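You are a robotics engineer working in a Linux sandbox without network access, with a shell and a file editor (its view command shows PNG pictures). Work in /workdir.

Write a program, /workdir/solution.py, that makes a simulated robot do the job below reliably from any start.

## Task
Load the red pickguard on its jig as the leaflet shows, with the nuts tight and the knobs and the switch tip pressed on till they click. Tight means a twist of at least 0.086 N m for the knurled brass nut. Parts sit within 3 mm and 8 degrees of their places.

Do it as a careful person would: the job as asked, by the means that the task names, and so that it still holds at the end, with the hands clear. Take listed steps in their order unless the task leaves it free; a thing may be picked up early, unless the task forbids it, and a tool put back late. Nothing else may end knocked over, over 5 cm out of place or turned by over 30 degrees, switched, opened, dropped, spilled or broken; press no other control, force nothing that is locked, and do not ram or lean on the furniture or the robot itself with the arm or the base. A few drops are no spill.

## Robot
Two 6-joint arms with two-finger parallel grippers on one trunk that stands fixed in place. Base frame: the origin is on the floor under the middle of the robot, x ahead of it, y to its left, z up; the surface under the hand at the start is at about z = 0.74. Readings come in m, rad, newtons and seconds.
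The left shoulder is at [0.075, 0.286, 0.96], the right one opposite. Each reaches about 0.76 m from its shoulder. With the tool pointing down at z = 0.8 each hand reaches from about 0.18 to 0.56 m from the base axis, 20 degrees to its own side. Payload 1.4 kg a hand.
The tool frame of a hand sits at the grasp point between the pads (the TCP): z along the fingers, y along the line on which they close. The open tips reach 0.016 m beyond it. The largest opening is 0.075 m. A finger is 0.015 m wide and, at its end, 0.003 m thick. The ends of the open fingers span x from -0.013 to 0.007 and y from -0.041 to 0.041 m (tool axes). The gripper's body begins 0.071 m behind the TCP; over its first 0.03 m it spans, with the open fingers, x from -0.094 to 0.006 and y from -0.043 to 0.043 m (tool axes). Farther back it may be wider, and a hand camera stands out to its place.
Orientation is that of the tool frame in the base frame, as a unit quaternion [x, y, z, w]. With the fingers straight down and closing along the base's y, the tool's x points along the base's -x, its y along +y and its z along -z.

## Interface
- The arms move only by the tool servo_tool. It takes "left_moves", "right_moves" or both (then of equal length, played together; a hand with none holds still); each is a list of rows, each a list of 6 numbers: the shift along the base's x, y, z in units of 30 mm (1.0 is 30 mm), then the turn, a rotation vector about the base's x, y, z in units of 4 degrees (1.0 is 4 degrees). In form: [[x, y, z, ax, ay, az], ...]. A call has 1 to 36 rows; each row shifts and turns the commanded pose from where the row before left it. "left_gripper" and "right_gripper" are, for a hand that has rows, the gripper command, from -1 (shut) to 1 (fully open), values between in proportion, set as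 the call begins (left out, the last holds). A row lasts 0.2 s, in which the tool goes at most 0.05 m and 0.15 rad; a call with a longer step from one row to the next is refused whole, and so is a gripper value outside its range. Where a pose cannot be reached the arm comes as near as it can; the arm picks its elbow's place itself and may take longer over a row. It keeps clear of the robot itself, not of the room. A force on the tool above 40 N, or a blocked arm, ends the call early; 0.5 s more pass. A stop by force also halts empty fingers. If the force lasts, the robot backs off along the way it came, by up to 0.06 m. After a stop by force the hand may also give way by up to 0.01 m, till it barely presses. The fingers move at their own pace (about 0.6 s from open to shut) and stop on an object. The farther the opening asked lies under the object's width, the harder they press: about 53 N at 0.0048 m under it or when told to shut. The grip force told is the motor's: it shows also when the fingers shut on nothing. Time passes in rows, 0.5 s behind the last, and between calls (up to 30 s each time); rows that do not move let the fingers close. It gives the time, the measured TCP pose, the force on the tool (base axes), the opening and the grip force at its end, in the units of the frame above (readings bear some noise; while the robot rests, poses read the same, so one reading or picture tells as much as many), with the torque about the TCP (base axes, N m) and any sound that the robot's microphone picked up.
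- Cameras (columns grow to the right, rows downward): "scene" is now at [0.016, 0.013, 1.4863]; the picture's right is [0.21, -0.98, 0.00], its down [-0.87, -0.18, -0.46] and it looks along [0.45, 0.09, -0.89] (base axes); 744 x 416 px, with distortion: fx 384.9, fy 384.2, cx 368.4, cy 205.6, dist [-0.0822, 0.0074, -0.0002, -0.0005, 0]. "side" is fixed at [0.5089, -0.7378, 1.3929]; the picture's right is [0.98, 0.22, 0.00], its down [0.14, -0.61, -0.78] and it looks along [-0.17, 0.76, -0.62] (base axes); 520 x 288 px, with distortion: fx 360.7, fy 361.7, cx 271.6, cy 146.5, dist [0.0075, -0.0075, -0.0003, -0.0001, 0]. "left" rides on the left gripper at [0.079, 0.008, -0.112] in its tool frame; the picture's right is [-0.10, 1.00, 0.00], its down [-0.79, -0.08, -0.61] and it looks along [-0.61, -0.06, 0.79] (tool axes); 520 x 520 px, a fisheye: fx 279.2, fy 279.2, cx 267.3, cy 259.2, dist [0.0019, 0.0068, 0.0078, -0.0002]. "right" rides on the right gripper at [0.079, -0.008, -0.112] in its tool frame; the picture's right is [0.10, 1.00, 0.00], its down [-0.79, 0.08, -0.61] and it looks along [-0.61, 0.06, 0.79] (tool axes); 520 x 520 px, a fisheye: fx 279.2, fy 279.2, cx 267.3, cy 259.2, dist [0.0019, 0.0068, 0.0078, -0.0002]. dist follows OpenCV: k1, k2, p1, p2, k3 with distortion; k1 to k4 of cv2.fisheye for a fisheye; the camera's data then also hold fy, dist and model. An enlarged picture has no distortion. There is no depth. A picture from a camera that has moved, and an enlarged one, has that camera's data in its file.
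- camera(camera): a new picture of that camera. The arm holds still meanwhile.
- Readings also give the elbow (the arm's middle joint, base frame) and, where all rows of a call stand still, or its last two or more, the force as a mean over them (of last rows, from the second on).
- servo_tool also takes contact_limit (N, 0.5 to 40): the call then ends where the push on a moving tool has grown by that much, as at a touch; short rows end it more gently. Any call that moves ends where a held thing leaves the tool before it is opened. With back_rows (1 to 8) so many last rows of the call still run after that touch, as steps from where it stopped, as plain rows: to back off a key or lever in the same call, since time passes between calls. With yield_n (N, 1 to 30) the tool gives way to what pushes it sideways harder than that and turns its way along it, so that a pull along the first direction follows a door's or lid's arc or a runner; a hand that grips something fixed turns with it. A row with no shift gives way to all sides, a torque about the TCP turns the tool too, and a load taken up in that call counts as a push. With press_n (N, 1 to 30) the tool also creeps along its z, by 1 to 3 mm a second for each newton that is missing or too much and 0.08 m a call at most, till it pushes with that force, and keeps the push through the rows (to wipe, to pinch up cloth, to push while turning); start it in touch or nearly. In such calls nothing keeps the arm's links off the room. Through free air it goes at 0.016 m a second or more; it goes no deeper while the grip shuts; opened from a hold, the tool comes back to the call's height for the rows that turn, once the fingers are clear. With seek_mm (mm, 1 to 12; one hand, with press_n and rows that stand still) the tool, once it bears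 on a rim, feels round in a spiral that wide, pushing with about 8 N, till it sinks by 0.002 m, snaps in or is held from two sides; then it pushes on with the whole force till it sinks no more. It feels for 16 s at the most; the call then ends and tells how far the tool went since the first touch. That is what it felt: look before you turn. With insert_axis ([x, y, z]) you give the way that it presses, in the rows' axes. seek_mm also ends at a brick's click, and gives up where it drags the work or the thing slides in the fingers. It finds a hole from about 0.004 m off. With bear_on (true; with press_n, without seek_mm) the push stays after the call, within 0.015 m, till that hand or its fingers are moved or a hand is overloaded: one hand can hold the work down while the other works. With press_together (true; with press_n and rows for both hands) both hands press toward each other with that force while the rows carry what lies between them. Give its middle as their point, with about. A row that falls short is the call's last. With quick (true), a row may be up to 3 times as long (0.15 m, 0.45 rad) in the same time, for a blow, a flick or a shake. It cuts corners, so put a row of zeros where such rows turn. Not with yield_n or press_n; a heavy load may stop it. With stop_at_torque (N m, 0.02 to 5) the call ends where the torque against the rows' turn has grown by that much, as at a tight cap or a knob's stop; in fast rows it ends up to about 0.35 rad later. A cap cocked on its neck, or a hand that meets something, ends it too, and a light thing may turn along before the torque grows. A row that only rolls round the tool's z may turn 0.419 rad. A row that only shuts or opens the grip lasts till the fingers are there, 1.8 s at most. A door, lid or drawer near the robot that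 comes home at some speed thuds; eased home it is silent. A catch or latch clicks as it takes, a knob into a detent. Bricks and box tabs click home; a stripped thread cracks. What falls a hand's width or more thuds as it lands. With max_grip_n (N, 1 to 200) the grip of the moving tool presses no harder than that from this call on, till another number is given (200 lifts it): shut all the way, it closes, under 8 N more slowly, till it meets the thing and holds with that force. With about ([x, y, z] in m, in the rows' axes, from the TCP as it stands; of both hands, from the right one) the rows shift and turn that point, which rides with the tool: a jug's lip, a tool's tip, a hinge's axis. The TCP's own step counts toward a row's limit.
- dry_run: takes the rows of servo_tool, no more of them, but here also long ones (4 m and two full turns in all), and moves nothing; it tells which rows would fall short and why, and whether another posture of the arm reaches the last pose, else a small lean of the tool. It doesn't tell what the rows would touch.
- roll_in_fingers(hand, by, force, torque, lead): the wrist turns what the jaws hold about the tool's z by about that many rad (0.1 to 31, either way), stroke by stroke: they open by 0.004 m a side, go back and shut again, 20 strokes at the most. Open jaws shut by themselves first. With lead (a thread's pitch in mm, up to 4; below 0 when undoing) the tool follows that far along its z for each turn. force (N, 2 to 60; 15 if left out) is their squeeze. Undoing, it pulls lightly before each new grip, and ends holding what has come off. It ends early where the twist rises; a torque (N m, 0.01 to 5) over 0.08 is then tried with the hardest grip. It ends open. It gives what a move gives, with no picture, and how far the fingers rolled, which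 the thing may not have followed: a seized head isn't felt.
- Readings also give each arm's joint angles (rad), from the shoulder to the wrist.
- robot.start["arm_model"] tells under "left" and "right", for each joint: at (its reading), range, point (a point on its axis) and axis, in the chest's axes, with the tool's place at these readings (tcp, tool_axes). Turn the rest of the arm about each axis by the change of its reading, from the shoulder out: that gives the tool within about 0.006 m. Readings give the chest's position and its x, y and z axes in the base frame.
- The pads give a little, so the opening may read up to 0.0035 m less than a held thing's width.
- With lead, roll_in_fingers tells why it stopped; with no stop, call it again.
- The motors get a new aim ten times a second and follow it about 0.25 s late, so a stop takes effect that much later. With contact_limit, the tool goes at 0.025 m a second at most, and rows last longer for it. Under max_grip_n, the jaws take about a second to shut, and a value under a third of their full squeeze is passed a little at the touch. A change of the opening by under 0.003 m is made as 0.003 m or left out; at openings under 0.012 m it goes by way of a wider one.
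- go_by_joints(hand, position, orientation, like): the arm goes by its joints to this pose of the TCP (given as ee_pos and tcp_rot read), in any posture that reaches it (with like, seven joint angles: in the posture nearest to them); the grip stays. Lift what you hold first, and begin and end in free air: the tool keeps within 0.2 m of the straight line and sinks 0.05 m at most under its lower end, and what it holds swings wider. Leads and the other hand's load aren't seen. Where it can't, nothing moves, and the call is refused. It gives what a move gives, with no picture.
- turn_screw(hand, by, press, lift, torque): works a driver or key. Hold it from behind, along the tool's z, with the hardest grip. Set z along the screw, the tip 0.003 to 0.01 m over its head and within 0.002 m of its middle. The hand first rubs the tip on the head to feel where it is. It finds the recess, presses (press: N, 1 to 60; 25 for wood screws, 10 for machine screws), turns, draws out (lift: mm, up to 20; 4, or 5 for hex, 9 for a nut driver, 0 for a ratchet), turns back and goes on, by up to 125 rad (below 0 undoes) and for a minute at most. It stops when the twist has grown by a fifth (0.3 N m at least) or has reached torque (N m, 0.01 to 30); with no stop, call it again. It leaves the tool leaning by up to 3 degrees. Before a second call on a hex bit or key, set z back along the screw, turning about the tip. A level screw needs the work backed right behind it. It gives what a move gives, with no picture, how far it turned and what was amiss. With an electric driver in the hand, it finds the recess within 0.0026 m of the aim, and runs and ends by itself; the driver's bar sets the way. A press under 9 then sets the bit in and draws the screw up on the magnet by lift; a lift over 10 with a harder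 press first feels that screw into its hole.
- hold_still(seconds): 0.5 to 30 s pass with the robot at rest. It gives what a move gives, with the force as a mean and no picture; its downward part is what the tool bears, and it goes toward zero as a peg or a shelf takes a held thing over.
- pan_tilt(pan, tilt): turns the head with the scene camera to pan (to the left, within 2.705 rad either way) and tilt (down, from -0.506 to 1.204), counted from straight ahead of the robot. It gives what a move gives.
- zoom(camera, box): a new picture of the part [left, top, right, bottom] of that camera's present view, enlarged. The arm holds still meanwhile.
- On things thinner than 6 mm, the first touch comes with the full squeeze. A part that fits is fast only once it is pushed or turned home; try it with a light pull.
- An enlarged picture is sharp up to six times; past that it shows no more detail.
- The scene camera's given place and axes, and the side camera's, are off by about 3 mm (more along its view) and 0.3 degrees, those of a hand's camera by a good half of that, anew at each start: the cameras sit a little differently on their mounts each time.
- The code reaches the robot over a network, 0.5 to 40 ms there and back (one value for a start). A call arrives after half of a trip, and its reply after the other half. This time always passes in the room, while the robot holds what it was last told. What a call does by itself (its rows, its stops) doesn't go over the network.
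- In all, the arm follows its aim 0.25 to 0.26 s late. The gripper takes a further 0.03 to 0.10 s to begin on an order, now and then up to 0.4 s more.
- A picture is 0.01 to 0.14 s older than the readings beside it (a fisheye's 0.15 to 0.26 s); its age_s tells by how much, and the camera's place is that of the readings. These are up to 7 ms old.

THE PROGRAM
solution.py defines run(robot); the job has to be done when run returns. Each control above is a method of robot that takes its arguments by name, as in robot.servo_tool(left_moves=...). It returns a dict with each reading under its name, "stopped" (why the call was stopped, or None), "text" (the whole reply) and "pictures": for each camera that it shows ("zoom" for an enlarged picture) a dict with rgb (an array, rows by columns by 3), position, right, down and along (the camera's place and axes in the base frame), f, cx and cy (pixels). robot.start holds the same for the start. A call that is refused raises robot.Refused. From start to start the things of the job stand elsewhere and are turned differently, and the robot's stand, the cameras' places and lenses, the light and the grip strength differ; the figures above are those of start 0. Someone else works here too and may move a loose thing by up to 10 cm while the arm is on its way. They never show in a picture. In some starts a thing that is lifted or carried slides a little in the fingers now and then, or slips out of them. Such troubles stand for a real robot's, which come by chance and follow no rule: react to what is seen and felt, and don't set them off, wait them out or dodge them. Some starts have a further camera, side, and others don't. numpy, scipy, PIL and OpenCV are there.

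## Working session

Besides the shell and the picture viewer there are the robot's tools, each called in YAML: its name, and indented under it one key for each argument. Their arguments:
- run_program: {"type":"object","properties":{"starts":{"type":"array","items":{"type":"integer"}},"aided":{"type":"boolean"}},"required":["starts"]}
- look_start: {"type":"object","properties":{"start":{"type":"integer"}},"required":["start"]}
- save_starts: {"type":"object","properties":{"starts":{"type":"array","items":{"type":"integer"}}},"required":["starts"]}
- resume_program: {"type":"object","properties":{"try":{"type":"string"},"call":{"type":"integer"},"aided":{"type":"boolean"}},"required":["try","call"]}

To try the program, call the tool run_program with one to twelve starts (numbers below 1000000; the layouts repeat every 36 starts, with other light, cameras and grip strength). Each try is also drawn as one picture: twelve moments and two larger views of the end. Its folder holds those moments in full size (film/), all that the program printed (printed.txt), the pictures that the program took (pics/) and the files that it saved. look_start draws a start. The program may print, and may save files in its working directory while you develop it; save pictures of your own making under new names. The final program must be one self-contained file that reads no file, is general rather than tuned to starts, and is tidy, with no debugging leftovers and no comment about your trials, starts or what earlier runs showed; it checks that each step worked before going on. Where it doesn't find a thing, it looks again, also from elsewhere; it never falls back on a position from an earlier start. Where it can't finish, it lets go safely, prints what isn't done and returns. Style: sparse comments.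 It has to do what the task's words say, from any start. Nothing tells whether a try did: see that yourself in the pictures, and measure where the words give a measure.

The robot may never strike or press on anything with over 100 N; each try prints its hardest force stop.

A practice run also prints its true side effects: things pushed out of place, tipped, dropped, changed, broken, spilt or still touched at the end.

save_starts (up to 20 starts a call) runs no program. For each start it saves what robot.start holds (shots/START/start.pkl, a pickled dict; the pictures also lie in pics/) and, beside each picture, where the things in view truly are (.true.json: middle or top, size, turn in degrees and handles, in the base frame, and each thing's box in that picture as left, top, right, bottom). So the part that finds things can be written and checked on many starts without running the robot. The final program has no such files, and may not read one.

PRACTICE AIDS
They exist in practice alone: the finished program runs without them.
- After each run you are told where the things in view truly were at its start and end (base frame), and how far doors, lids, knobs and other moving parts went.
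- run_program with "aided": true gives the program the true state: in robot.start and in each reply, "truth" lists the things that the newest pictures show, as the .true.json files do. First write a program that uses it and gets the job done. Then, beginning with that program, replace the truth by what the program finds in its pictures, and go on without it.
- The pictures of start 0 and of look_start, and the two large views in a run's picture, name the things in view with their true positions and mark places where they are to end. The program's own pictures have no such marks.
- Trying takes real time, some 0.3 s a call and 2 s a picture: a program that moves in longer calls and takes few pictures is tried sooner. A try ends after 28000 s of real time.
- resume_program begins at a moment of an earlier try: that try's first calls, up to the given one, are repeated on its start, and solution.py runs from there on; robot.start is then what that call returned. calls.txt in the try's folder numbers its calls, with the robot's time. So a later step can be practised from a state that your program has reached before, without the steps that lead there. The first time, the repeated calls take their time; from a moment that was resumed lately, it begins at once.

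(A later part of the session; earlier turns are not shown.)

```bash
cd /workdir/dev && cat p0_kin.py | head -150; cat d_log.py d_spy.py d_main.py d_res.py
```

```text
from collections import namedtuple
from copy import copy
from functools import cache

import numpy as np
import cv2
from scipy.optimize import least_squares
from scipy.spatial import ConvexHull
from scipy.spatial.transform import Rotation

PI = np.pi
SIDES = ("left", "right")
DOWN = np.diag([-1.0, 1.0, -1.0])


def rot(v):
    return Rotation.from_rotvec(np.array(v, float)).as_matrix()


def rotvec(R):
    return Rotation.from_matrix(R).as_rotvec()


def rot_z(a):
    c, s = np.cos(a), np.sin(a)
    return np.array([[c, -s, 0], [s, c, 0], [0, 0, 1.0]])


def rot_y(a):
    c, s = np.cos(a), np.sin(a)
    return np.array([[c, 0, s], [0, 1.0, 0], [-s, 0, c]])


def rot_x(a):
    c, s = np.cos(a), np.sin(a)
    return np.array([[1.0, 0, 0], [0, c, -s], [0, s, c]])


def pose(p=(0, 0, 0), R=None):
    T = np.eye(4)
    T[:3, 3] = p
    if R is not None:
        T[:3, :3] = R
    return T


def flat_pose(x, y, z, yaw):
    return pose((x, y, z), rot_z(yaw))


def inv(T):
    return pose(-T[:3, :3].T @ T[:3, 3], T[:3, :3].T)


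def apply(T, pts):
    return np.asarray(pts) @ T[:3, :3].T + T[:3, 3]


def shifted(T, d):
    return pose(T[:3, 3] + np.asarray(d), T[:3, :3])


def yaw_of(T):
    return np.arctan2(T[1, 0], T[0, 0])


def wrap(a, period=2 * PI):
    return (a + period / 2) % period - period / 2


def norm(v):
    return float(np.linalg.norm(v))


# Joint values used here: base yaw, shoulder, elbow, wrist pitch, wrist lean, wrist roll.
JOINT_LOW = np.array([-2.55, -1.535, 0.035, -1.535, -1.535, -2.059])
JOINT_HIGH = np.array([2.55, 2.059, 3.054, 1.535, 1.535, 2.059])
UPPER, FORE, FORE_BEND = 0.264, np.hypot(0.245, 0.06), np.arctan2(0.06, 0.245)
WRIST_DROP, WRIST_IN_TOOL = 0.074, np.array([-0.044, 0.0, -0.1663])
ARM_ROOT = {"left": np.array([0.06, 0.3, 0.96]), "right": np.array([0.06, -0.3, 0.96])}


def arm_points(side, q):
    """Shoulder, elbow, wrist pitch joint and wrist centre, and the tool's pose."""
    Z = rot_z(q[0])
    bend, pitch = q[1] + q[2] - PI / 2 - FORE_BEND, q[1] + q[2] + q[3] - PI
    shoulder = ARM_ROOT[side] + Z @ [0.02, 0, 0]
    elbow = shoulder + Z @ [UPPER * np.sin(q[1]), 0, UPPER * np.cos(q[1])]
    knuckle = elbow + Z @ [FORE * np.cos(bend), 0, -FORE * np.sin(bend)]
    wrist = knuckle + Z @ rot_y(pitch) @ [0, 0, -WRIST_DROP]
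    R = Z @ rot_y(pitch) @ rot_x(q[4]) @ rot_z(q[5]) @ DOWN
    return np.array([shoulder, elbow, knuckle, wrist]), pose(wrist - R @ WRIST_IN_TOOL, R)


def fk(side, q):
    return arm_points(side, q)[1]


def ik(side, T):
    """Joint values for one pose or a stack of poses; NaN where it is out of reach."""
    R = T[..., :3, :3]
    w = T[..., :3, 3] + R @ WRIST_IN_TOOL - ARM_ROOT[side]
    q1 = np.arctan2(w[..., 1], w[..., 0])
    c, s = np.cos(q1)[..., None], np.sin(q1)[..., None]
    M = R @ DOWN
    m0, m1, m2 = c * M[..., 0, :] + s * M[..., 1, :], c * M[..., 1, :] - s * M[..., 0, :], M[..., 2, :]
    pitch = np.arctan2(m0[..., 2], m2[..., 2])
    q5 = np.arcsin(np.clip(-m1[..., 2], -1, 1))
    q6 = np.arctan2(m1[..., 0], m1[..., 1])
    r = np.hypot(w[..., 0], w[..., 1]) - 0.02 + WRIST_DROP * np.sin(pitch)
    h = w[..., 2] + WRIST_DROP * np.cos(pitch)
    with np.errstate(invalid="ignore"):
        bend = np.arccos((r * r + h * h - UPPER ** 2 - FORE ** 2) / (2 * UPPER * FORE))
    q2 = np.arctan2(r, h) - np.arctan2(FORE * np.sin(bend), UPPER + FORE * np.cos(bend))
    q3 = bend + FORE_BEND
    return np.stack([q1, q2, q3, pitch + PI - q2 - q3, q5, q6], -1)


def joint_margin(q):
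    """Distance to the nearest joint stop or to the stretched elbow; -1 where out of reach."""
    m = np.minimum(q - JOINT_LOW, JOINT_HIGH - q).min(-1)
    return np.nan_to_num(np.minimum(m, 0.5 * (q[..., 2] - FORE_BEND - 0.2)), nan=-1.0)


def jacobian(side, q, point=(0, 0, 0)):
    """Motion of a point given in the tool's axes, and the tool's turn, for each joint."""
    (shoulder, elbow, knuckle, wrist), T = arm_points(side, q)
    Z = rot_z(q[0])
    axes = np.array([Z[:, 2], Z[:, 1], Z[:, 1], Z[:, 1], Z @ rot_y(q[1] + q[2] + q[3] - PI)[:, 0], -T[:3, 2]])
    origins = np.array([ARM_ROOT[side], shoulder, elbow, knuckle, wrist, wrist])
    return np.vstack([np.cross(axes, apply(T, point) - origins).T, axes.T])


def gravity_torque(side, q):
    (shoulder, elbow, knuckle, wrist), T = arm_points(side, q)
    centres = np.array([(shoulder + elbow) / 2, (elbow + knuckle) / 2, (knuckle + wrist) / 2, wrist,
                        apply(T, [-0.04, 0, -0.09])])
    weights = 9.81 * np.array([1.2, 1.0, 0.45, 0.4, 0.75])
    ahead = rot_z(q[0])[:, 0]
    pitching = [weights[k:] @ ((centres[k:] - joint) @ ahead) for k, joint in enumerate((shoulder, elbow, knuckle))]
    return np.r_[0, pitching, -weights[4] * jacobian(side, q, [-0.04, 0, -0.09])[2, 4:]]


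# ---- development harness ----
import pickle, time, traceback, functools, os
np.set_printoptions(precision=1, suppress=True, linewidth=220)
class Tap:
    def __init__(s, robot):
        s._r = robot; s.start = robot.start; s.Refused = robot.Refused; s.log = []; s.t = 0; s.truth = robot.start.get('truth'); s.n0 = 0
    def __getattr__(s, name):
        def call(**kw):
            r = getattr(s._r, name)(**kw); s.t = r.get('time', s.t); s.truth = r.get('truth') or s.truth
            d = {k: v for k, v in r.items() if k not in ('pictures', 'truth')}
            d['pictures'] = {c: {k: v for k, v in p.items() if k != 'rgb'} for c, p in r.get('pictures', {}).items()}
            s.log.append((name, kw, d))
            odd = [l for l in r.get('text', '').split('\n') if not l.startswith(('left_', 'right_', 'time', 'chest', 'head', 'left joints', 'right joints', 'stops so far'))]
            if odd and name not in ('zoom', 'camera', 'dry_run'): say('!', name, ' | '.join(odd)[:330])
            return r
        return call
TAP = None; LINES = []; MARKS = []; SAVED = {}
def say(*a):
    LINES.append('%d %.0f ' % (TAP.n0 + len(TAP.log), TAP.t) + ' '.join(str(x) for x in a))
def mm(v): return (np.asarray(v) * 1000).round(1).tolist()
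def dd(A, B): d = np.r_[B[:3, 3] - A[:3, 3], rotvec(B[:3, :3] @ A[:3, :3].T)]; return '%s %s' % (mm(d[:3]), np.degrees(d[3:]).round(1).tolist())
_fit_pose = fit_pose
def fit_pose(views, edges, start, prior, *a, **k):
    f = _fit_pose(views, edges, start, prior, *a, **k)
    import sys; who = sys._getframe(1).f_code.co_name
    if who == 'fit_thing': who = sys._getframe(2).f_code.co_name
    if who == '<listcomp>': who = sys._getframe(3).f_code.co_name
    if who not in QUIET:
        say('   fit', who, 'sup %.2f n %d' % (f.support, f.count), dd(prior, f.pose))
        for v in views:
            if getattr(v, 'call', None): MARKS.append((v.call, who, v.project(apply(f.pose, edges(v, f.pose)[:, :3])).astype(np.float32)))
    return f
QUIET = {'rate'}
_init = View.__init__
def _vinit(s, data):
    _init(s, data); s.call = len(TAP.log) if TAP and list(data.get('along')) != [0, 0, -1] else None
View.__init__ = _vinit
def spy(cls, name, text):
    f = getattr(cls, name)
    @functools.wraps(f)
    def g(s, *a, **k):
        n = len(TAP.log); r = f(s, *a, **k); say('  ', name, '(%d)' % (len(TAP.log) - n), text(s, r, *a, **k)); return r
    setattr(cls, name, g)
def snapshot(job):
    st = dict(job.__dict__); st.pop('robot'); st.pop('ground', None); st['wide'] = copy(job.wide); st['wide'].rgb = None; [st['wide'].__dict__.pop(k, 0) for k in ('tones', 'maps')]
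    class P(pickle.Pickler):
        def persistent_id(s, o):
            if isinstance(o, Tap): return ('tap',)
            if isinstance(o, View): return ('view', dict(o.__dict__))
            if isinstance(o, Kind): return ('kind', o.name)
            if isinstance(o, Shape): return ('shape', [k.name for k in KINDS if k.shape is o][0])
            if isinstance(o, Arm) and not s.inner: return ('arm', o.side, {k: v for k, v in o.__dict__.items() if k not in ('robot', 'reply')})
            if isinstance(o, Thing): return ('thing', id(o), o.kind.name, {k: v for k, v in o.__dict__.items() if k not in ('kind', 'shape')})
    import io; b = io.BytesIO(); p = P(b); p.inner = False; st['ground'] = cv2.imencode('.png', np.clip((job.ground - 0.7) * 1e4, 0, 60000).astype(np.uint16))[1]; p.dump(st); SAVED[TAP.n0 + len(TAP.log)] = b.getvalue()
def restore(job, blob):
    import io; seen = {}
    class U(pickle.Unpickler):
        def persistent_load(s, p):
            K = {k.name: k for k in KINDS}
            if p[0] == 'tap': return TAP
            if p[0] == 'view': v = View.__new__(View); v.__dict__.update(p[1]); return v
            if p[0] == 'kind': return K[p[1]]
            if p[0] == 'shape': return K[p[1]].shape
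            if p[0] == 'arm':
                if p[1] not in seen: a = seen[p[1]] = Arm(TAP, p[1]); a.__dict__.update(p[2])
                return seen[p[1]]
            if p[1] not in seen: t = seen[p[1]] = Thing(K[p[2]], None); t.__dict__.update(p[3])
            return seen[p[1]]
    job.__dict__.update(U(io.BytesIO(blob)).load()); job.ground = (cv2.imdecode(job.ground, -1) * 1e-4 + 0.7).astype(np.float32)
KINDS = (JIG, GUARD, LEAFLET, STAND, BAR) + PARTS
def harness(robot, main):
    global TAP
    TAP = Tap(robot); t0 = time.time(); c0 = time.process_time()
    try: main(TAP)
    except BaseException: say('CRASH', traceback.format_exc()[-1500:]); print(LINES[-1][-150:])
    finally:
        say('real %.0f cpu %.0f' % (time.time() - t0, time.process_time() - c0)); print(LINES[-1])
        if type(robot).__name__ != 'Replay':
            open('trace.txt', 'w').write('\n'.join(LINES) + '\n')
            pickle.dump(dict(start=robot.start, first=TAP.start, n0=TAP.n0, log=TAP.log, marks=MARKS, saved=SAVED), open('log.pkl', 'wb'))
spy(Arm,'calibrate',lambda s,r,*a:'%.2f %s'%(r,(s.model*1000).round(0).astype(int).tolist() if len(a[0])>7 else ''))
spy(Arm,'settle',lambda s,r,T,hold=np.eye(4),*a,**k:'err %s at %s'%(mm(r),dd(T,s.tool()@hold)))
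spy(Arm,'move',lambda s,r,T,*a,**k:dd(T,s.tool()))
spy(Arm,'grip',lambda s,r,*a,**k:mm(s.width))
spy(Arm,'swing',lambda s,r,T,axis,angle,force=0,*a,**k:'%s %.2f twist %.2f w %s %s'%(r,angle,s.twist,mm(s.width),dd(turned(T,angle,axis),s.tool())))
spy(Arm,'steady_twist',lambda s,r:'%.3f'%r)
spy(Job,'descend',lambda s,r,arm,level,f:'f %s above %s z %s F %s %s'%(f,mm((arm.tool()@s.hold)[2,3]-level),mm((arm.tool()@s.hold)[2,3]-JIG_TOP),arm.reply[arm.side+'_ft_force'],arm.heard))
_feel=Arm.feel
def feel(s,goal,hold,*a,**k):
    st=Arm.step; T=[]
    def step(s,*a): st(s,*a); T.append('%.1f,%.1f,%.1f'%tuple(((s.tool()@hold)-goal)[:3,3]*1000))
    Arm.step=step
    try: r=_feel(s,goal,hold,*a,**k)
    finally: Arm.step=st
    say('   feel',r,' '.join(T),dd(goal,s.tool()@hold).split('] ')[1]); return r
Arm.feel=feel
spy(Job,'sight',lambda s,r,arm,p,*a,**k:('part-point %s'%mm(s.load.pose[:3,3]-p)+' %.1f'%np.degrees(wrap(yaw_of(s.load.pose),PI/18)) if s.load.kind is not GUARD else 'guard '+dd(s.jig.pose,s.load.pose)) if s.load else '')
def listing(s): return ' '.join('%s(%.0f,%.0f,%.0f|%.0f)'%(t.kind.name[:7],*t.pose[:3,3]*1000,np.degrees(yaw_of(t.pose))) for t in s.loose+list(s.fixtures.values()))+' MISSING %s'%s.missing()
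spy(Job,'survey',lambda s,r:'jig %s '%mm(s.jig.pose[:3,3])+listing(s))
spy(Job,'look_round',lambda s,r:listing(s))
spy(Job,'check_seated',lambda s,r,arm,t,seat:'SEATED %s %s'%(t.name,dd(seat,t.pose)))
_pick=Job.pick
def pick(s,leg,thing):
    say('PICK',thing.kind.name,leg.arm.side,mm(thing.pose[:3,3]),'w',mm(leg.width),'lean %.0f'%np.degrees(np.arcsin(-leg.grasp[2,0])),'final' if leg.final else 'via %s'%mm(leg.goal[:2,3])); return _pick(s,leg,thing)
Job.pick=pick
_do=Job.do
def do(s,step):
    snapshot(s); say('STEP',len(s.mounted),step.kind.name)
    try: return _do(s,step)
    except Exception as e: say('FAILED',repr(e)); raise
Job.do=do
_print=print
def print(*a):
    if a[0]!=LINES[-1] and a[0]!=LINES[-1][-150:]: say('PRINT',*a); a=(TAP.n0+len(TAP.log),)+a
    _print(*a)
_run=run
def run(robot): harness(robot,_run)

def resumed(robot):
    import base64,zlib
    st,blob,n0=pickle.loads(zlib.decompress(base64.b64decode('eJzs2AeYVOXZMOAFdkFREUsEO5pEsaB0sR5kE8ewAQRBsRBYdoedwWVn2Z2VYiWKsDgSlRE10cRujCX2rgd7b2BsWFFjwYglGo0a/zMzOwuIgn7J/3//d333fXHtzjnnLc/7vGXOcnzpGU0blOQdk+2e6dCYTtXXx6uzQzOl6fjUdHb0021LStLJSfE9uvXcpWfH2viE9Nh4fGx9qnGPbof13KVPzwH9d46e9Ordt0/u9+79dx9TKJSuqh/bkErnS/Xs2Xvnbr126blztx65i74tv3u1FM39SzVUxfNle+cf7p5rrF/L80mpSfG6lpYKj3vmO2ttYEqyOp3IB7hb390Lt2oakvXFVqPwCjcnppJ16W6VdTW18UL4/foMyDXUu3/vfHu5IPvt1iv3q08uyuiq8KRfn74tXcVrx6em5Ov26pMfee9+/XIFe/fqO2BMx4ZkTWLl/PTN9RBF3Gv33gMKCRrQr1hueYoK6fi2HPUpFv6WJOWT0LtYYMUs9SrUbvnVt1hk5TwV7q2cqJ4td1fJVJ9e+SnpPaDv8kz1zY88/ySXt/z4+vRanoblqeqXD6T3boVM9Y7WSFUi3pjuFqUpmU6m6lpWSS7gfOO5PBXLVE7Nh3BYr8KDwo8xO+drtGRsxRvFu2PGdEzEK6u71VfW7dwtnaxNtwyjf+5pr15jstECj5Z1NlbSIrPOCos7OybbPRYsWrBZ/yVLt4gF4cKtP3pj7pxYsKztur+49Vf94pl1V1zkhdLjxg9Z+OFlX8aCDwoNxsL6ljvhAYUP8cx6Ky34Qr2Hzs75bSx879Gcx2LBq4UG4i0hFWa2UDg7/bXYVRsfFQt/f/PwpTO3ujkWnFi4E8+ssBeyseC6nS+ePrV228z639gO0aNbCh1mNlhlUxT6eG23ivsvXfb7WPDkvb+7+PUDP2tNUSz4fNsn3xy3b3Ms+PtLu272hzunxILPvvr4xp+f/0hUa5NZO7Vdd3AxjvzsF9q7K9Fwdbd7z4nay4c8IhZ8nMol9DdRGlfcMYXSz5Q8dVOX0Uti4YNXXv6HUb/bOxa8X+giyt5K+yZfvJjab8t6Yl769onH/jOe6bTyFvpG2hf1yWu90xrVink/sZj31g8XFfO+zgqba4XEd/7m/lphqW246i4rdPP0xGM/X7ztU7FgYY9OB5V2nbdC6j8rTvgnUeKPfPD6aDKCo/92WqIxqnXoFles1Wv71lBWyP09LYMLn4qCnf7a/lHuE2s/fUbXnaKsrLwHC+XzC768xwr9vl/oN5rX5fsxVzZfvJj01uLFD/Hc4+WNfLPcyo9XKRePolt597akZ/fRnccPWRQLPrz7N4d3/+SeeKYs3dAUpT16mvv6Kq2rjLZ0tE7iUdVk1RE1TZUN1dlM+6poHhta5n1xcbqfK66ctwtJj2dKG5PTi6tjcW6lD4oFTz284IQN685q3d7xTLtplVOysQ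UjW+ayNB9eRUmm44RUKlqcqfqx0wttvN3aQW79/+6SeFMUY6JHpvP4yoZ4t8Zkbt67VaWStdnErvkKb7b0Fd6d32W7xYK3/vH489G+iid65QvcMKP9T17adfNYcEbxQ36Jf744nugTGzhmQT6iRN+KkkS/fPm3cnMeuyqKIHdqBce0RlDVEK+clO87+nFkvKEYwTO5RZe+PRaeecqwV/asPnSVCK7JrYXh77V2HAtOr8uXzUWw4KDVRBCNp+L+PxYj2KAuPiVaeuloYpLRNksvD+HxfIWNY8EDuVPo3GuXV20JofXkO6uwv2PBBSuEUD3uu0N4OneQXLDGaXgtv/WaYmHu9IuG/wOnofL4f3saXs4NvEenWPjATvkvnB84DYf/B6bhuZbkhk9EyyA6Xn7oNJz3b0/DC6/lj6xY+Kfc6bbdOz9sGhaM+ven4emWL7nwvtxurHjgh03DwLVK/v1peLblsA9v+i/thni37zsNG9Y0xON13cbXVlZHszElma5KFGN4tPheUnwfaD0xW2K4rOWrNJhdjOHSwvGxpmPpne3emfr0V39vTcMRdU0NtdHZPb6hsrGxW11TuhjCY/UXPttx78krfFO8lUvL7qOLIcwtpqH1Q7rl+zkXwiHfvRbeitqNGl++FhIN0Qx0q879OKIuNb71WCqejE9EXzzRt88qa6F1CXzzQ2E1Dvy+q/G7k/B4fsSdY+FDuQpHv/8Dk/DLfz8JS4oR3Nny4YclYcxqNsT3TcKiQoex8Pb8NOzwA5MQ/+55aE1CPLNW9PKQbmqIXnRybxVljdH7Qzz/ca3Wt6XMJnVNk+qn7TK2KtUQ32VSU206WdnQUDktm1l3bEO8KlXXGL2ZVKWz87KZsnzJbKZDXXWhyLzodWFmtrzN+Oys7Ihs94o2Fe1mZhNzMmXV6Wn18VyVthMGZJtnF562y7TZKzt06NDBX0fyPypK0tnxzeVdHx1T8WCHvU+OtuNOn5750rwgWZKaUXrfP4Js9DhTln8XzCaaE5lcb4m5K/Y1P6pdqLUouO6oj64+4Ij3w+LeytcurU5NqVtN5ULXS8NFt7++8ZYPPRW2m7rOT7of+2JY6LqyNlVXs5raievebbzhR4uDkSO2P6/56ruCnZ/+7V+3vPS9Qu02E7KxgVPeyJ85mbZVU3NX7SfkRFfToqvkdfk3uChJuaspzxf+mimtTjZ+23DLCn12f2/X27Zff50bwiuufG7skcOODXqUb7F0Sf8dwy8v+3DhkPEDVx5+2aRUdbw2enNsqKxOVkYfyipr4mMbo9f7s1v+eGrXUDN+1d6GnNdmyNttK9rNyibmZdo29VpxEo/+tkkcVLJTpxIAAAAAAAAAAAAAAAAAAAAAAAAAAAAAAAAAAAAAAAAAAAAAAAAAAAAAAAAAAAAAAAAAAAAAAAAAAAAAAAAAAAAAAAAAAAAAAAAAAAAAAAAAAAAAAAAAAAAAAAAAAAAAAAAAAAAAAAAAAAAAAAAAAAAAAAAAAAAAAAAAAAAAAAAAAAAAAAAAAAAAAAAAAAAAAAAAAAAAAAAAAAAAAAAAAAAAAAAAAAAAAAAAAAAAAAAAAAAAAAAAAAAAAAAAAAAAAAAAAAAAAAAAAAAAAAAAAAAAAAAAAAAAAAAAAAAAAAAAAAAAAAAAAAAAAAAAAAAAAAAAAAAAAAAAAAAAAAAAAAAAAAAAAAAAAAAAAAAAAAAAAAAAAAAAAAAAAAAAAAAAAAAAAAAAAAAAAAAAAAAAAAAAAAAAAAAAAAAAAAAAAAAAAAAAAAAAAAAAAAAAAAAAAAAAAAAAAAAAAAAAAAAAAAAAAAAAAAAAAAAAAAAAAAAAAAAAAAAAAAAAAAAAAAAAAAAAAAAAAAAAAAAAAAAAAAAAAAAAAAAAAAAAAAAAAAAAAAAAAAAAAAAAAAAAAAAAAAAAAAAAAAAAAAAAAAAAAAAAAAAAAAAAAAAAAAAAAAAAAAAAAAAAAAAAAAAAAAAAAAAAAAAAAAAAAAAAAAAAAAAAAAAAAAAAAAAAAAAAAAAAAAAAAAAAAAAAAAAAAAAAAAAAAAAAAAAAAAAAAAAAAAAAAAAAAAAAAAAAAAAAAAAAAAAAAAAAAAAAAAAAAAAAAAAAAAAAAAAAAAAAAAAAAAAAAAAAAAAAAAAAAAAAAAAAAAAAAAAAAAAAAAAAAAAAAAAAAAAAAAAAAAAAAAAAAAAAAAAAAAAAAAAAAAAAAAAAAAAAAAAAAAAAAAAAAAAAAAAAAAAAAAAAAAAAAAAAAAAAAAAAAAAAAAAAAAAAAAAAAAAAAAAAAAAAAAAAAAAAAAAAAAAAAAAAAAAAAAAAAAAAAAAAAAAAAAAAAAAAAAAAAAAAAAAAAAAAAAAAAAAAAAAAAAAAAAAAAAAAAAAAAAAAAA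AAAAAAAAAAAAAAAAAAAAAAAAAAAAAAAAAAAAAAAAAAAAAAAAAAAAAAAAAAAAAAAAAAAAAAAAAAAAAAAAAAAAAAAAAAAAAAAAAAAAAAAAAAAAAAAAAAAAAAAAAAAAAAAAAAAAAAAAAAAAAAAAAAAAAAAPjf4IwH2hQ+ZNPZ8U2ZsoZkTSKdPSbbPbNWfaoxmU6m6rKJ5kSmomRmNjF3VnZEtntFm4p20cX85vKuB5ZdePoebZ4Kan6WTH0w86Fw9B/7Pbbn0A+DXGPFtr679ks3nHj0k9fdEn4y+JCTBjyzLPhRZvC7pX1nhPnapdWpKavr+shhW20yccg7wbW71F3Y5vYbgmc3/GjfJya83tJ1ZW2qrmY1tS++464u2x34erDF0iX9N1twedBv2YCfxxreyXeduDo2cHJjn5xM26qp2djA+usfjTwWXU3LXfVpeTYhd1UsWVqdbPy2wZYWeux23296TemxzdhgbIfHNx3+wlHBy5PnzH3jo+OCHuW5GHYsDLpsUqo6XpvNdJiQbEzEp8Wz0Uhq4mMbs7HggY5711/4bMfEnat0MWStttG/inazson7mgctGLfuf++KAgAAAAAAAAAAAAAAAAAAAAAAAAAAAAAAAAAAAAAAAAAAAAAAAAAAAAAAAAAAAAAAAAAAAAAAAAAAAAAAAAAAAAAAAAAAAAAAAAAAAAAAAAAAAAAAAAAAAAAAAAAAAAAAAAAAAAAAAAAAAAAAAAAAAAAAAAAAAAAAAAAAAAAAAAAAAAAAAAAAAAAAAAAAAAAAAAAAAAAAAAAAAAAAAAAAAAAAAAAAAAAAAAAAAAAAAAAAAAAAAAAAAAAAAAAAAAAAAAAAAAAAAAAAAAAAAAAAAAAAAAAAAAAAAAAAAAAAAAAAAAAAAAAAAAAAAAAAAAAAAAAAAAAAAAAAAAAAAAAAAAAAAAAAAAAAAAAAAAAAAAAAAAAAAAAAAAAAAAAAAAAAAAAAAAAAAAAAAAAAAAAAAAAAAAAAAAAAAAAAAAAAAAAAAAAAAAAAAAAAAAAAAAAAAAAAAAAAAAAAAAAAAAAAAAAAAAAAAAAAAAAAAAAAAAAAAAAAAAAAAAAAAAAAAAAAAAAAAAAAAAAAAAAAAAAAAAAAAAAAAAAAAAAAAAAAAAAAAAAAAAAAAAAAAAAAAAAAAAAAAAAAAAAAAAAAAAAAAAAAAAAAAAAAAAAAAAAAAAAAAAAAAAAAAAAAAAAAAAAAAAAAAAAAAAAAAAAAAAAAAAAAAAAAAAAAAAAAAAAAAAAAAAAAAAAAAAAAAAAAAAAAAAAAAAAAAAAAAAAAAAAAAAAAAAAAAAAAAAAAAAAAAAAAAAAAAAAAAAAAAAAAAAAAAAAAAAAAAAAAAAAAAAAAAAAAAAAAAAAAAAAAAAAAAAAAAAAAAAAAAAAAAAAAAAAAAAAAAAAAAAAAAAAAAAAAAAAAAAAAAAAAAAAAAAAAAAAAAAAAAAAAAAAAAAAAAAAAAAAAAAAAAAAAAAAAAAAAAAAAAAAAAAAAAAAAAAAAAAAAAAAAAAAAAAAAAAAAAAAAAAAAAAAAAAAAAAAAAAAAAAAAAAAAAAAAAAAAAAAAAAAAAAAAAAAAAAAAAAAAAAAAAAAAAAAAAAAAAAAAAAAAAAAA/kc64/42hQ/ZdHZ8U6a0Nj4hnT0m2z2zVn2qMZlOpuqyieZEpqJkZjYxd1Z2RLZ7RZuKdtHF/Obyrs9u+NG+T0x4LDi6sveonjveFYz+Y7/H9hz6YZBrK1PWkKxJpFdT+0/jRo7Y/rxbgk8GH3LSgGeWBXd32e7Asgt/HeZrl1anpqyu60fHVDzYYe93gkO63PRUycvXhr849/jt7j7p9ZauK2tTdTWrqX3Ovd2ubki8HtwxYv42c5uuCW888egnrzvknXzXiatjAyc39snJtK2amo0NrL/+0chj0dW03FWflmcTclfFkqXVycZvG2xpocdu9/2m15Qe24wNxnZ4fNPhLxwVvDx5ztw3Pjou6FG+xdIl/XcsDLpsUqo6XpvNdJiQbEzEp8Wz0Uhq4mMbs7HgoS/eqj25fH7izlW6GLJW2+hfRbtZ2cR9zYMWjFv3v3dBAQAAAAAAAAAAAAAAAAAAAAAAAAAAAAAAAAAAAAAAAAAAAAAAAAAAAAAAAAAAAAAAAAAAAAAAAAAAAAAAAAAAAAAAAAAAAAAAAAAAAAAAAAAAAAAAAAAAAAAAAAAAAAAAAAAAAAAAAAAAAAAAAAAAAAAAAAAAAAAAAAAAAAAAAAAAAAAAAAAAAAAAAAAAAAAAAAAAAAAAAAAAAAAAAAAAAAAAAAAAAAAAAAAAAAAAAAAAAAAAAAAAAAAAAAAAAAAAAAAAAAAAAAAAAAAAAAAAAAAAAAAAAAAAAAAAAAAAAAAAAAAAAA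AAAAAAAAAAAAAAAAAAAAAAAAAAAAAAAAAAAAAAAAAAAAAAAAAAAAAAAAAAAAAAAAAAAAAAAAAAAAAAAAAAAAAAAAAAAAAAAAAAAAAAAAAAAAAAAAAAAAAAAAAAAAAAAAAAAAAAAAAAAAAAAAAAAAAAAAAAAAAAAAAAAAAAAAAAAAAAAAAAAAAAAAAAAAAAAAAAAAAAAAAAAAAAAAAAAAAAAAAAAAAAAAAAAAAAAAAAAAAAAAAAAAAAAAAAAAAAAAAAAAAAAAAAAAAAAAAAAAAAAAAAAAAAAAAAAAAAAAAAAAAAAAAAAAAAAAAAAAAAAAAAAAAAAAAAAAAAAAAAAAAAAAAAAAAAAAAAAAAAAAAAAAAAAAAAAAAAAAAAAAAAAAAAAAAAAAAAAAAAAAAAAAAAAAAAAAAAAAAAAAAAAAAAAAAAAAAAAAAAAAAAAAAAAAAAAAAAAAAAAAAAAAAAAAAAAAAAAAAAAAAAAAAAAAAAAAAAAAAAAAAAAAAAAAAAAAAAAAAAAAAAAAAAAAAAAAAAAAAAAAAAAAAAAAAAAAAAAAAAAAAAAAAAAAAAAAAAAAAAAAAAAAAAAAAAAAAAAAAAAAAAAAAAAAAAAAAAAAAAAAAAAAAAAAAAAAAAAAAAAAAAAAAAAAAAAAAAAAAAAAAAAAAAAAAAAAAAAAAAAAAAAAAAAAAAAAAAAAAAAAAAAAAAAAAAAAAAAAAAAAAAAAAAAAAAAAAAAAAAAAAA/yOd8VibwodsOju+KVPamKyOZ4/Jds+sVZ9qTKaTqbpsojmRqSiZmU3MnZUdke1e0aaiXXQxv7m864jtz2u++rW7gjGT7vvXtUddELw2feOrYq99FeTaypQ1JGsS6dXU/tO4kVEDdwWblh7Uqce1y8JiSPnapdWpKavretifs/HZVcvCO0bM32Zu013hka+es8HFd9wVFrqurE3V1aymdvPCl19dZ95dwVabTBzy8dx5wcj8SJblayeujg1srDw78ttM26qp2djA+s+LV9Oiq/EH5KPMtJ2Qu2qsL1yVVicbv22wZYUeu9+81cylw28+Nmj5HVb2HtVzx8v6hD3Kt1i6pP9mKw++bFKqOl6bzbRvqKxOVkYfyipr4mMbs7Hgxp+f//CCEzZM3LlKT0O6tRmyVtuKdrOyifuaB5Usbv//chUBAAAAAAAAAAAAAAAAAAAAAAAAAAAAAAAAAAAAAAAAAAAAAAAAAAAAAAAAAAAAAAAAAAAAAAAAAAAAAAAAAAAAAAAAAAAAAAAAAAAAAAAAAAAAAAAAAAAAAAAAAAAAAAAAAAAAAAAAAAAAAAAAAAAAAAAAAAAAAAAAAAAAAAAAAAAAAAAAAAAAAAAAAAAAAAAAAAAAAAAAAAAAAAAAAAAAAAAAAAAAAAAAAAAAAAAAAAAAAAAAAAAAAAAAAAAAAAAAAAAAAAAAAAAAAAAAAAAAAAAAAAAAAAAAAAAAAAAAAAAAAAAAAAAAAAAAAAAAAAAAAAAAAAAAAAAAAAAAAAAAAAAAAAAAAAAAAAAAAAAAAAAAAAAAAAAAAAAAAAAAAAAAAAAAAAAAAAAAAAAAAAAAAAAAAAAAAAAAAAAAAAAAAAAAAAAAAAAAAAAAAAAAAAAAAAAAAAAAAAAAAAAAAAAAAAAAAAAAAAAAAAAAAAAAAAAAAAAAAAAAAAAAAAAAAAAAAAAAAAAAAAAAAAAAAAAAAAAAAAAAAAAAAAAAAAAAAAAAAAAAAAAAAAAAAAAAAAAAAAD8r3bGR0MKH7Lp7PimpszalQ2Txk5KVcdrs8dkuye+iH5k2lams2Oy3WPBa32u6ZBOzI4FTz70/KKfZxbGiq3Egs9/+pvJ21xeEQv+/vLI60/Z461Y8NnXV2y5w4sNUa0um/7js4d/Hc+UNVTW1cRzTeVaW1D6p526lH5dHhu41vb3XRHbfP947m742bw21Sd26hIbWDLtL29ceML2+but/RQ/5O8G579yy4DfjSiJWkj97LQdZp+6cgtBy4dvln3h+F9MOGps/u6Clk6W9xZFWZ9K1qWLUQZX3Tx86cytbo4Fi/rkxcKLPnjuZ09udFmh2evuqdxo4NCLY8HCOZNfTl5Z/o0I1/D4rkTD1d3uPSdK6JA2e5x+YVn0Id/biMLjZ079+syfpEfGggWdxw9Z+OGfYsETbz605cav31F4/Fx4zWEH73N5LLj1/aqt56zdLhbcX7/HF8ee1tL4M1GDB27XNardbr8Xx1RF03bX2/sMOvT9qmiQpZVTk43FMa6S3Vj4wYpRvpprve3LsWDp0Zu/MHzTx1cexKq1Vx7j6muv6XHxbtha7ojcdYfC/AWjfnnW2PafZmPBr/fY4YFpl9wQC4qRxzPtG2uT1fH8KJsL4pl26ar6wlpetGCz/kuWbhELwv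tKZ6RKklETdWeeMuyVPeOZtdOpVO3Yyqnx1gwV8xELJh0T7n/cI6e39lwIo/VusVzYEk9hRRajLN5dnt94U+LhaItNHNempCTf0tNHH3rv5OunRgum/KD5b87ps8IW++yGkU0XbvbLWPDJ5lueftO/1o423cCbju876f6o1vjzb3jgsTnxieML7fx/vL8mHrE8xNbNFX775rp+99HRwl8UCxc+8sWPbmhc+o3w1vD4nm2ffHPcvs2x8KniInmy/wZ9S9+taNk9r9++6NCZs2Phg6nkz2oGbBltroVbf/TG3DmFx4v3/WjDZxs3jYX3v3JREO26aHMNO3Lsc1de0VI7H+aOUe0TNozWzQHR5nr6jK47nt0rGmF6+QhX3RzBilsrfPon60yNdmcseD9q+vI/HPSDttYaaq/pcfHu8nLHFJZx4XFDYTvEwhMGDr3oj3eNioXLvt5l/7cv3Soa4TGFERa31cTjisv3L4UiUVqipkf9bu9YMKNwxMUnzlieldbtFB6a24PlPWJBS2+Frg8rbPEVtlNLDGuMrKmpadCW0TiPLz1jw5bh5r7BSqNvtfxmzrSLPmUzpbXxCels/kljdEZkE6WZssKXXmaTuqZJ9dN2GVuVaojvMqmpNp2sbGionJbNrDu2IV6VqmtMNzRVpbPzspmyfMlspkNddaHIvGxFycxseZvx2VnZEdnuFW0qus7MJtbJlFWnp9XHc1XaThiQbZ5deNou02av7NChQwd/Hcn/qCiJvoObyxfckfnXqS+mhoeZ+hN7//Tm04JNZ25y4otrHR+8v/WQs0/b/Zyw79kv3nvchzOC/e4YffqQ7ucH57Y/5fPyTpXBWRf96K3n1311n3c3+XjQxU/9LGi+ecsnbrh5YLDf5X854OoO54Wv9Dj13cve/ml4562Dnz6u40HhWz9qe3mwzyHhzo+U7vH4nw8NXlzvktisHYaH5195fenkXmOCtTedsPath+4VlKz/zMBdL/x8jzv6DXiobeX+wbYdl83sMiII2t3wyOO7//iEYKslPz3i/Q9OCl6aPHnYvrck98m9SkSDbkhGOU50TKyXy0pi/WJOSitKT8omujSXH7/fjJotPvp6WfD50pIzRh4xMezSYdpp0y44LLyz87L7Hz7owCD18kvlnx8xMUj8clmnT6Jy63UaPHTzo7cPfj/o4Z88MH3PsP+ALS9vd95hwWdbHrj973p3D2f//fovvozK/fbtvg/84+DRYclqfRDk4yytr42mbtUw28/MB9mz5NZ+r//mlMrggVtvPqX9B/uFlb1H9dzxsj5B8feXl324cMj4A4KSJye8MrJqr5ZGxycrG1fTaPm6sUsOe6U8+Pztf554w6sTw22bTjphzoGjgwt2eHhcyajDw6sSnf/aPTUsnHfulycsfXmPsNBodUNlzWoaHXZw+ex7d5kYjNv4zZN/e1V5sNdfPn6m79SDw65fzl5v9y67BVu9ec0jb4TjgmOrBj86db1kIdI2k1fTYnyDWReP+uT18OHPut3zxnFvBXXTh920y03/CG7cY/u5h+74fnB0euGQ+X1+H+5XVVvy1VVfFcIsm5KsTiei03b++ZVv/CP+r2jLJSetdh3cM2XGoQ/1eye4bclti7a+7vVggyc22uvsk+aFJ/U+ee1rt3sxaGxqv9aef3496HxLsPHQ3d4JL2iuqrxqr9+Gu27Wpir1/rXB1rtNuPeR5j+Ee5+63lGjhs8IztjryU0WfrEsXHd8t9FbHfxu8P3WQW2qMZ1tznRI1cfrknU1uQHcdtYDS349MFNaVVk7KTs7d2pUVq9uqbT457ETb0/PS6yh35ZX7lnZ4Yl20atxsiaRP5ES7RMjEh1W7aRroZMF7d+bsN7hzTsGh5e/fevwi2YHPTqt98+zZzUFjXe/2um0568M62687qszTj85bN7hyS3PO2VmUJbd4PBzZhwdfnrqaR1OqU8Efxoz+vVPXxkY3Lb/S/XtMyOD/ea/2Ltm//PCM9t+uOvh3cqCky8575lPHgnC7hvvWvHCtdsGn0564K9dDu4Z3LP9TpsddNiwcN/wrO0HH9wtnBN8Mqm6rkvYrefBO9w3/cxbLxs2af0lU38ZdHz1jk3/OmJ4sM+7u388tNPRQdmrm5Rvc9PsoO8zFVcu+8Os/OGQ2GJ1y6E4LWtK3/+tcvkIf/zd07z/AV92bXx2fPgdJ0LYciK0/B5YaG/H725vl2s2OCqzbFR48VNbX9r2zIYw+2nt5httNDKY3HRA1avl1eEXTRVfb7P57sEWEy+fP73ruEJ7vb67vZsWLT7ogWt+Fg7c7LxPjus4quWEGhemrth6ow2v7x+mB+z9q3OPPzyYHo5qPDsxstDegO9u79zh542cc8K/wq2mD5tzzPAHg5oO8X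dH/e2z4FfZO//SfZ9PgxO7Da6+bei4cNoOQwYPvzNdaC+IBfPSt0889vPFiYGrm+z7n5/6zydPeTp4LX3RzV8OeT+I7dRz686X1obrn/bUY8f+7Q/h9W89+kZNdL/LViPv3Hru0+HAoest6HH3rPCj9aePrO+8JHzq/cHBW4/ODv946uKTSjffM7i+zSPrTvh6WdhxzsnH7/Tcsu+19xOx5sT+Ubz5t4mRiV80JwZ/300+Olj5etVNX9zk0d8jlVXp5JHRy0a7RGlho5dGG32DaDNsHS237aIl0iOa1r7RVOyZS1/L8Rmlr7wlwJbzKPGL2VGAQ3KN5k6t6EgamilNpGq/7WhanuhEzSaNC6Ivx1Pqzj3rz3seGbw84q6qsxYfGZbMrvrxjM0HBYP6Htt9WW1T8JMfz/xs2T+XhYecfUxzx0fPD0tGL6665OFNg80vmNp74blTwiM71d640YPnBwPDjdu8F5UbN2ntxb+/9KLvd8iW1aZSjfn/AeieKUsncsfsnPadL4id+85xmbXrk1VH1DRVNlRHx2D0tZwruLoBddliRubkE5YFzY3rHLvZHve3ftsvPaT35Ibei4v3g2K54vNPN/h4wKzxz31HwB+0bJe3v9eAom+M4d0Tp89pf2r3/XJjaFfXlDvEE2esLvBPRw+64vlzHg6PL5ne+8tfLmsNfLelg/5VW/tY0HI/KJYrPu85dNCQzE9LvzPwq2KvTd/4qrd+WOA9d8oHXnpEXWr8GiMvmXH3zc8MuzG44Eddr1/06vKUHtv/gCcfHf548X5YLFd8vvm4S75649AnvuOF7L8Y+annDokiT5y7pqC3nFL/7FWTXgte3PWqP1Y9825rEC+cPP/w0xoeL94PiuWKz9scWNOw2S0P/WeD7jx4aC7oS9YU9MNld77w804vhg8NOOi2pXe/19rJ9FFTr7yhaUnQcj8slis+P6zzqA13SN/5H850xdDvlemWnRbO+saO/MX8yneu/mRRMGvlHdn6/Prn//ZQcrvb/2NBxzMdJqWa6tLx6vxJkxvCAaPyZ0y7icmaNa7yjtsf8H/aOdeoJq4tAE94BHmJoPJQNLWAaCmCqEUukgEfxeCLUhVBEawiiIUgPogUSKwPVKxYwNqqBUQEFQ3UCijKTKxFpFYiogYUSURb3gKCgIRk7jnptTpntVXWvT96780PF853vrPPPmfvTCZZCkmBO6WTuMG4daT778tOysoYUxTx4CUnX3ovx9N6Z9y+E3zlT1+fWZFuepLjg7yxeGPvq16fq7nrPn1j5oSFzNExNgz/cJiNHvjARL57OXTCrasV7Kk6a0c0+8vwpVdNIcdHDPWZCL2W8UdNY9zaCfNUj1KDE6X4suV3rho7t7Pt7pwKcrITs49UtVNwhxVhGl/MG+wt0Tt5Duya229K+sZkm5M3akLJFSkivx6QtKSebXI4Wkgwl3x5KPJWLX7n27OQ46a3J56G3tJUwczMyE729Dbn/sc3SvF8x8tz/Td0EsVWBT52184Qhu2tqqRH1mXtGXzSxz3fKunwjM3xtlbX8LnhhxRf7GgnA66frfr5wDXC73B1xuYX1Th+RsXxdiZP5aUKNwX5P7lA/Hzlun9YQSnuq5Ndgk8UsQs1LXQKTH4kXvhRqqTLjXu9vQadNEPVI9qruVuCo97YJB80T0veeGoDbqTxSNAKlhSODln8ePdNoqL0vsuRj2R4TGId5GRR5aMU6LlmXz4RZfyQfTv25LhfzpXiB4dwhgrHPWRP/+nEF1lzb7IHquWq1DdX7o5K3zPI1GWXs+B5t7wp6S1fV3euOhRMri5zL+oDyY3PDjXNDjlN5PgWSueDJqlqdYIcf79lWRf0Elss1q+ubGNnCc/bx5WW4ns2bcjferuNGOV6bu8Fm1NE7rBnqqTXD5TWHhts0vlbM98qaSercMX+k2VkuT4/8X5UO87JHXAZ13GRvYMsJuw1avDR1nGQk4mn1qq82XcJecPGamL69QTB3JOleKbTSJbL3XtEyFi7nObrpYS2QKFKutuP+vzgYJMeRmSp7oCR3Dc/oXzo9a3JAiwE99177VIvWPCTFP9KvyYx0RpwJn87SPzc7jLIydpRZ1Ren/Y7LIFnLNurf6d55K8X8ECvufFbbfjsOr/i58JGMXs647fuXmvR775wsN0t2j02v4kfpsWAX+X9dd5nLX+xHRsdSha7lJ2At4xd5k+Gn7asJVirjZruWd3Dhe4/QU7uS2WqPFGK+4CtMo+9sn7WgSaPQrzANzzO3iePvSbCLSWfVcu+WDOgyjuP11Y36EfCyM/hu+Zb5V2yflrY93vNSEVhlQKuF9shZ0RpSoj70y/Oz62vwqPeU3GyJ+tdCnoli/v3nq6vIX4N2rhuzrw83GKpnnzy4x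riQOW2nBoNCdvH+7eXZNrHmqGLBpt30Kc1Z0GjMDdGr9u0OvSNvTLGdtLHnamNeOgDl/HXY5+QyZERT853y4hFHq7H+QtqccebOOT4C017led65Vx1s7yKLZ639oBc+T0+rsV1seH2n9gD1/wX6+6uJ449e6HKfXRaxjM36SDe9EPLX3unDy1X5X0TjuzT37g6OCI4MDgqihv1lx8ppCOFeR1g7cKwJeu3YO+z11iWzF+1kIsLDCqFd6aGkuUR5XW2m26zOUdzjyhhX3iaNwfLfEgsZl92xcQF+DdF2R2BC7lkyFCP9giZD/7eCv957fAJ4YLPsNqaNW/3hSQzJAo8vPzBh7kFJo7gasQ+jc2TX/8SOfaPvkSeaQI+qO7xXuhpqDdKD8Q25Myd7YNhTHcM02wcBlfrEnxniWHvYJzZHot5jNYrSQ0O4QNmfQ0txNOL/NClydac75Oty33hX5Ymn7HmwD+2VnaclKyUg9Z2gO3LigZjyQetOTEhNpxk64v8m27pyl2P49YKE7t4M073gEVqM8OMMExkr75QX6gv1Bfqiz+7CGcwN1QwBDfujGoU3jcNGtZgiV2Yf3bbU/XA//jAi6w78g5GXZ22zKaAWZxbqG3+o0tDik/7VR3eZ2aCQ79POrrIq8SIJWsLwFb6rM+4FLZc4HF0I3vic3asoCiaweOoA6oD/jsB/56vDvWAekA9oB5QD6gH1APqAfXAf2RgucbDJQ80DOqPamKH1s17+ViIyZzCdTf5hus77t44FFuRbf/a9PM2twIK7EXvVLhgkd8Uav3riVMHm1T1lXv03UJs+/QGTBR830S9iHqRv9ciYTFM8+rOIVjsCDhSNUUk2u+JyY6HgjmH0xjMLTM0MNYcEO1ut4Fj/mNjrG8CXCc7RLBtTBIm8qwEGUxz0zRo5Wlh7L0wtyaLoKAyK6zjI5j1AjGm6TqWIUjKVC/137jUcbmTKJfQd361xA+N8WsFvoqEyO2vAux7aqbNu4sb0bUlQCuha85ACzSka9FAq3ldMxAqIwVmJYovETgfwjQEekH4KwIjIGxGoB+Esy94vDofpi/FFiXWxS+lQ6kWr/KB5BHz1Rmbr1BkYQ4xchYCWyGMRmA9hDkIPAyhKwK/gvAGAusgrKLB2hD+VFFiBT4i4tbvFdxxJa6nQeNy40AAqtoDVWqOqL2aQD2IqNS7QA1EVRZULRAVB2fisnP0qzZZFZmueII5/INaTju83hqxbkdml3QXoiZDlYOoeYZA5aJRC6HqQ1Ml8XyBmaIv5wfDV/3seKGnDGRahtPzL8BZsjm4soJefMVzzKG/03kHbak2FpNXmUTOqM141e/b11PviRLjB17QqyIXM1Z2P15Eex3I7i8HSS1DxFNQ5OvSRbF+RyaL2ozsyQ/uKQnZUwvcE2lM35PUGO5pJ21PT7umiRL343QzTmkL5vdp0qvXwJ8MVOlYRHWG6mZEpaYDNXAUonJBp/VdRFWYQLoJXa2D5mTakcoHcnR4lZ3p9J2K+R4CszGUE6L6gkbrNEJUKgn0RA+yfWoKWJ6ypc0/oswDhX6URO+pKmoMOL8BghYgop8P9p8gpW91Ad8VlL9PepWWQBMFC6gsQgJQMAA1DcngM1DWDpLealWHQFtcpd8parunqOYPoydAToAJNCBqLjjWBNIMUSdCNRdRL8Go+Gh6WToTAJXjSLE6Q0BYuXQ4Qn1V1BKh0TBC4BiEiqGbPoTW70RfL9iuQqyH0PGiRIL6B73g9bbavMpeygqhITqQTkKomYpORagEtEwv3xahRSrqgtBeJqRIDs+SAI3mT0CoGGQWTdrVZnwwS3gPw4xuwn8LQDPyVAbS7c/adSBFGvtZoBakjgjF4co4svtnCaCJI5DTGygHZ/qQr49QF0hJQ4TaQIrrIrQAUikaNxzSQIT2KwBtS0fpY0hZBgjtgrQdpS2QcpHO6E+A1MEIob6QilEKb7ptyE2XiAEvRa4d/cCac8AxFlE2CG3QhhQpdvMhFUWK3SwBRSviI4VojtaCdBydxoC3La6S/iTR+zzdAFJ3hAZCGv8ZQqUqGoBQfCik6xBK6kIagVA+zCHei043w6OJR+qgbAKneJOPVFKpDSmJuiMhxZGaKdPbrlzRc34kNZKJH05tikvboBXttN892epA9/J5EeX+yd1CqTX4scaec+5Iv42LBqfn42TLbVvT+GGmQz9pdu2tLxaSprJj+ECZd1CNZt76FougT3qNx/d68m1Fs/h9kmOiczorJfemiH58ajX/aVm6Fq+xFzfU/sqto7gwjTF+C2tVFA4e3xLiqQ0T8lu3SQqeGzh+Jx+SIu/kaszolnMTNG6M5QUsF2PDLyU5XmRJMSOFcgedgfeqWSTlg0zHNcF08U5EdYbqJkTNgS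tRiOoGzUWI2QCD8pH1+S5QnYeozjCoFEmf7wDVYLr6IgmoLSy6mg4e4GaRynhEbYcqdxeiwgSUXogqBbm2OOxAVFeozkfUBHCq/cfpBewKAUVR6NErRX0KYR5iOjB5jRK+PqKGQTUHUbnaQCWR+lMeUO2iqUWKFMwogHIcsaxH1HI/hvl1ddyO8nDwADdLIqVPf8Af0nHruWTWtmCjy8KzIYI9Dz2/ru0xBEyX7oHaS2zp8UA7BaTT143TnLEpbqY6mDqYOpg62N8w2D34yx28zrM1MMw787kxhglMziYBlBoap4VhGbNbrMCFjT+LgWETKvuHYJj7HvUU9RT1FPWU/48pSvzqwKhifcpyOLjCOHMWzhbODPpc9Z/RJ6UuEDISUif9EzNeOHI=')))
    now=robot.start; robot.start=st; robot.n0=n0; robot.first=st
    job=Job(robot); restore(job,blob)
    for arm in job.arms:
        if arm.side+'_ee_pos' in now: arm.read(now)
        arm.lost=True
    return job
```

```bash
cd /workdir/dev; cat mk.sh tr.sh res.py; ls /workdir; ls /workdir/runs* 2>/dev/null | tail -12
```

```text
#!/bin/bash
cd /workdir/dev; cat p[0-9]*.py "$@" > ../solution.py; python -c "import ast;ast.parse(open('/workdir/solution.py').read())"
#!/bin/bash
# tr.sh RUN FROM TO [width]
awk -v a=$2 -v b=$3 '$1>=a && $1<=b' /workdir/runs/$1/trace.txt | sed -E 's/ +/ /g; s/, /,/g; s/^([0-9]+) [0-9]+ /\1 /' | cut -c1-${4:-170}
# python res.py RUN CALL -> d_res.py with the job's state at that call
import sys,pickle,base64,zlib,numpy as np
run,call=sys.argv[1],int(sys.argv[2])
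d=pickle.load(open(f'/workdir/runs/{run}/log.pkl','rb'))
print(sorted(d['saved']))
st=dict(d.get('first') or d['start']); st['pictures']={c:dict(p,rgb=np.zeros_like(p['rgb'])) for c,p in st['pictures'].items()}
b=base64.b64encode(zlib.compress(pickle.dumps((st,d['saved'][call],call)))).decode()
open('d_res.py','w').write('''
def resumed(robot):
    import base64,zlib
    st,blob,n0=pickle.loads(zlib.decompress(base64.b64decode(%r)))
    now=robot.start; robot.start=st; robot.n0=n0; robot.first=st
    job=Job(robot); restore(job,blob)
    for arm in job.arms:
        if arm.side+'_ee_pos' in now: arm.read(now)
        arm.lost=True
    return job
'''%b)
dev
pics
runs
shots
solution.py
start0
029_start5
029_start6
029_start7
029_start8
030_start0
030_start10
030_start12
030_start13
030_start3
030_start4
030_start7
031_start0
```

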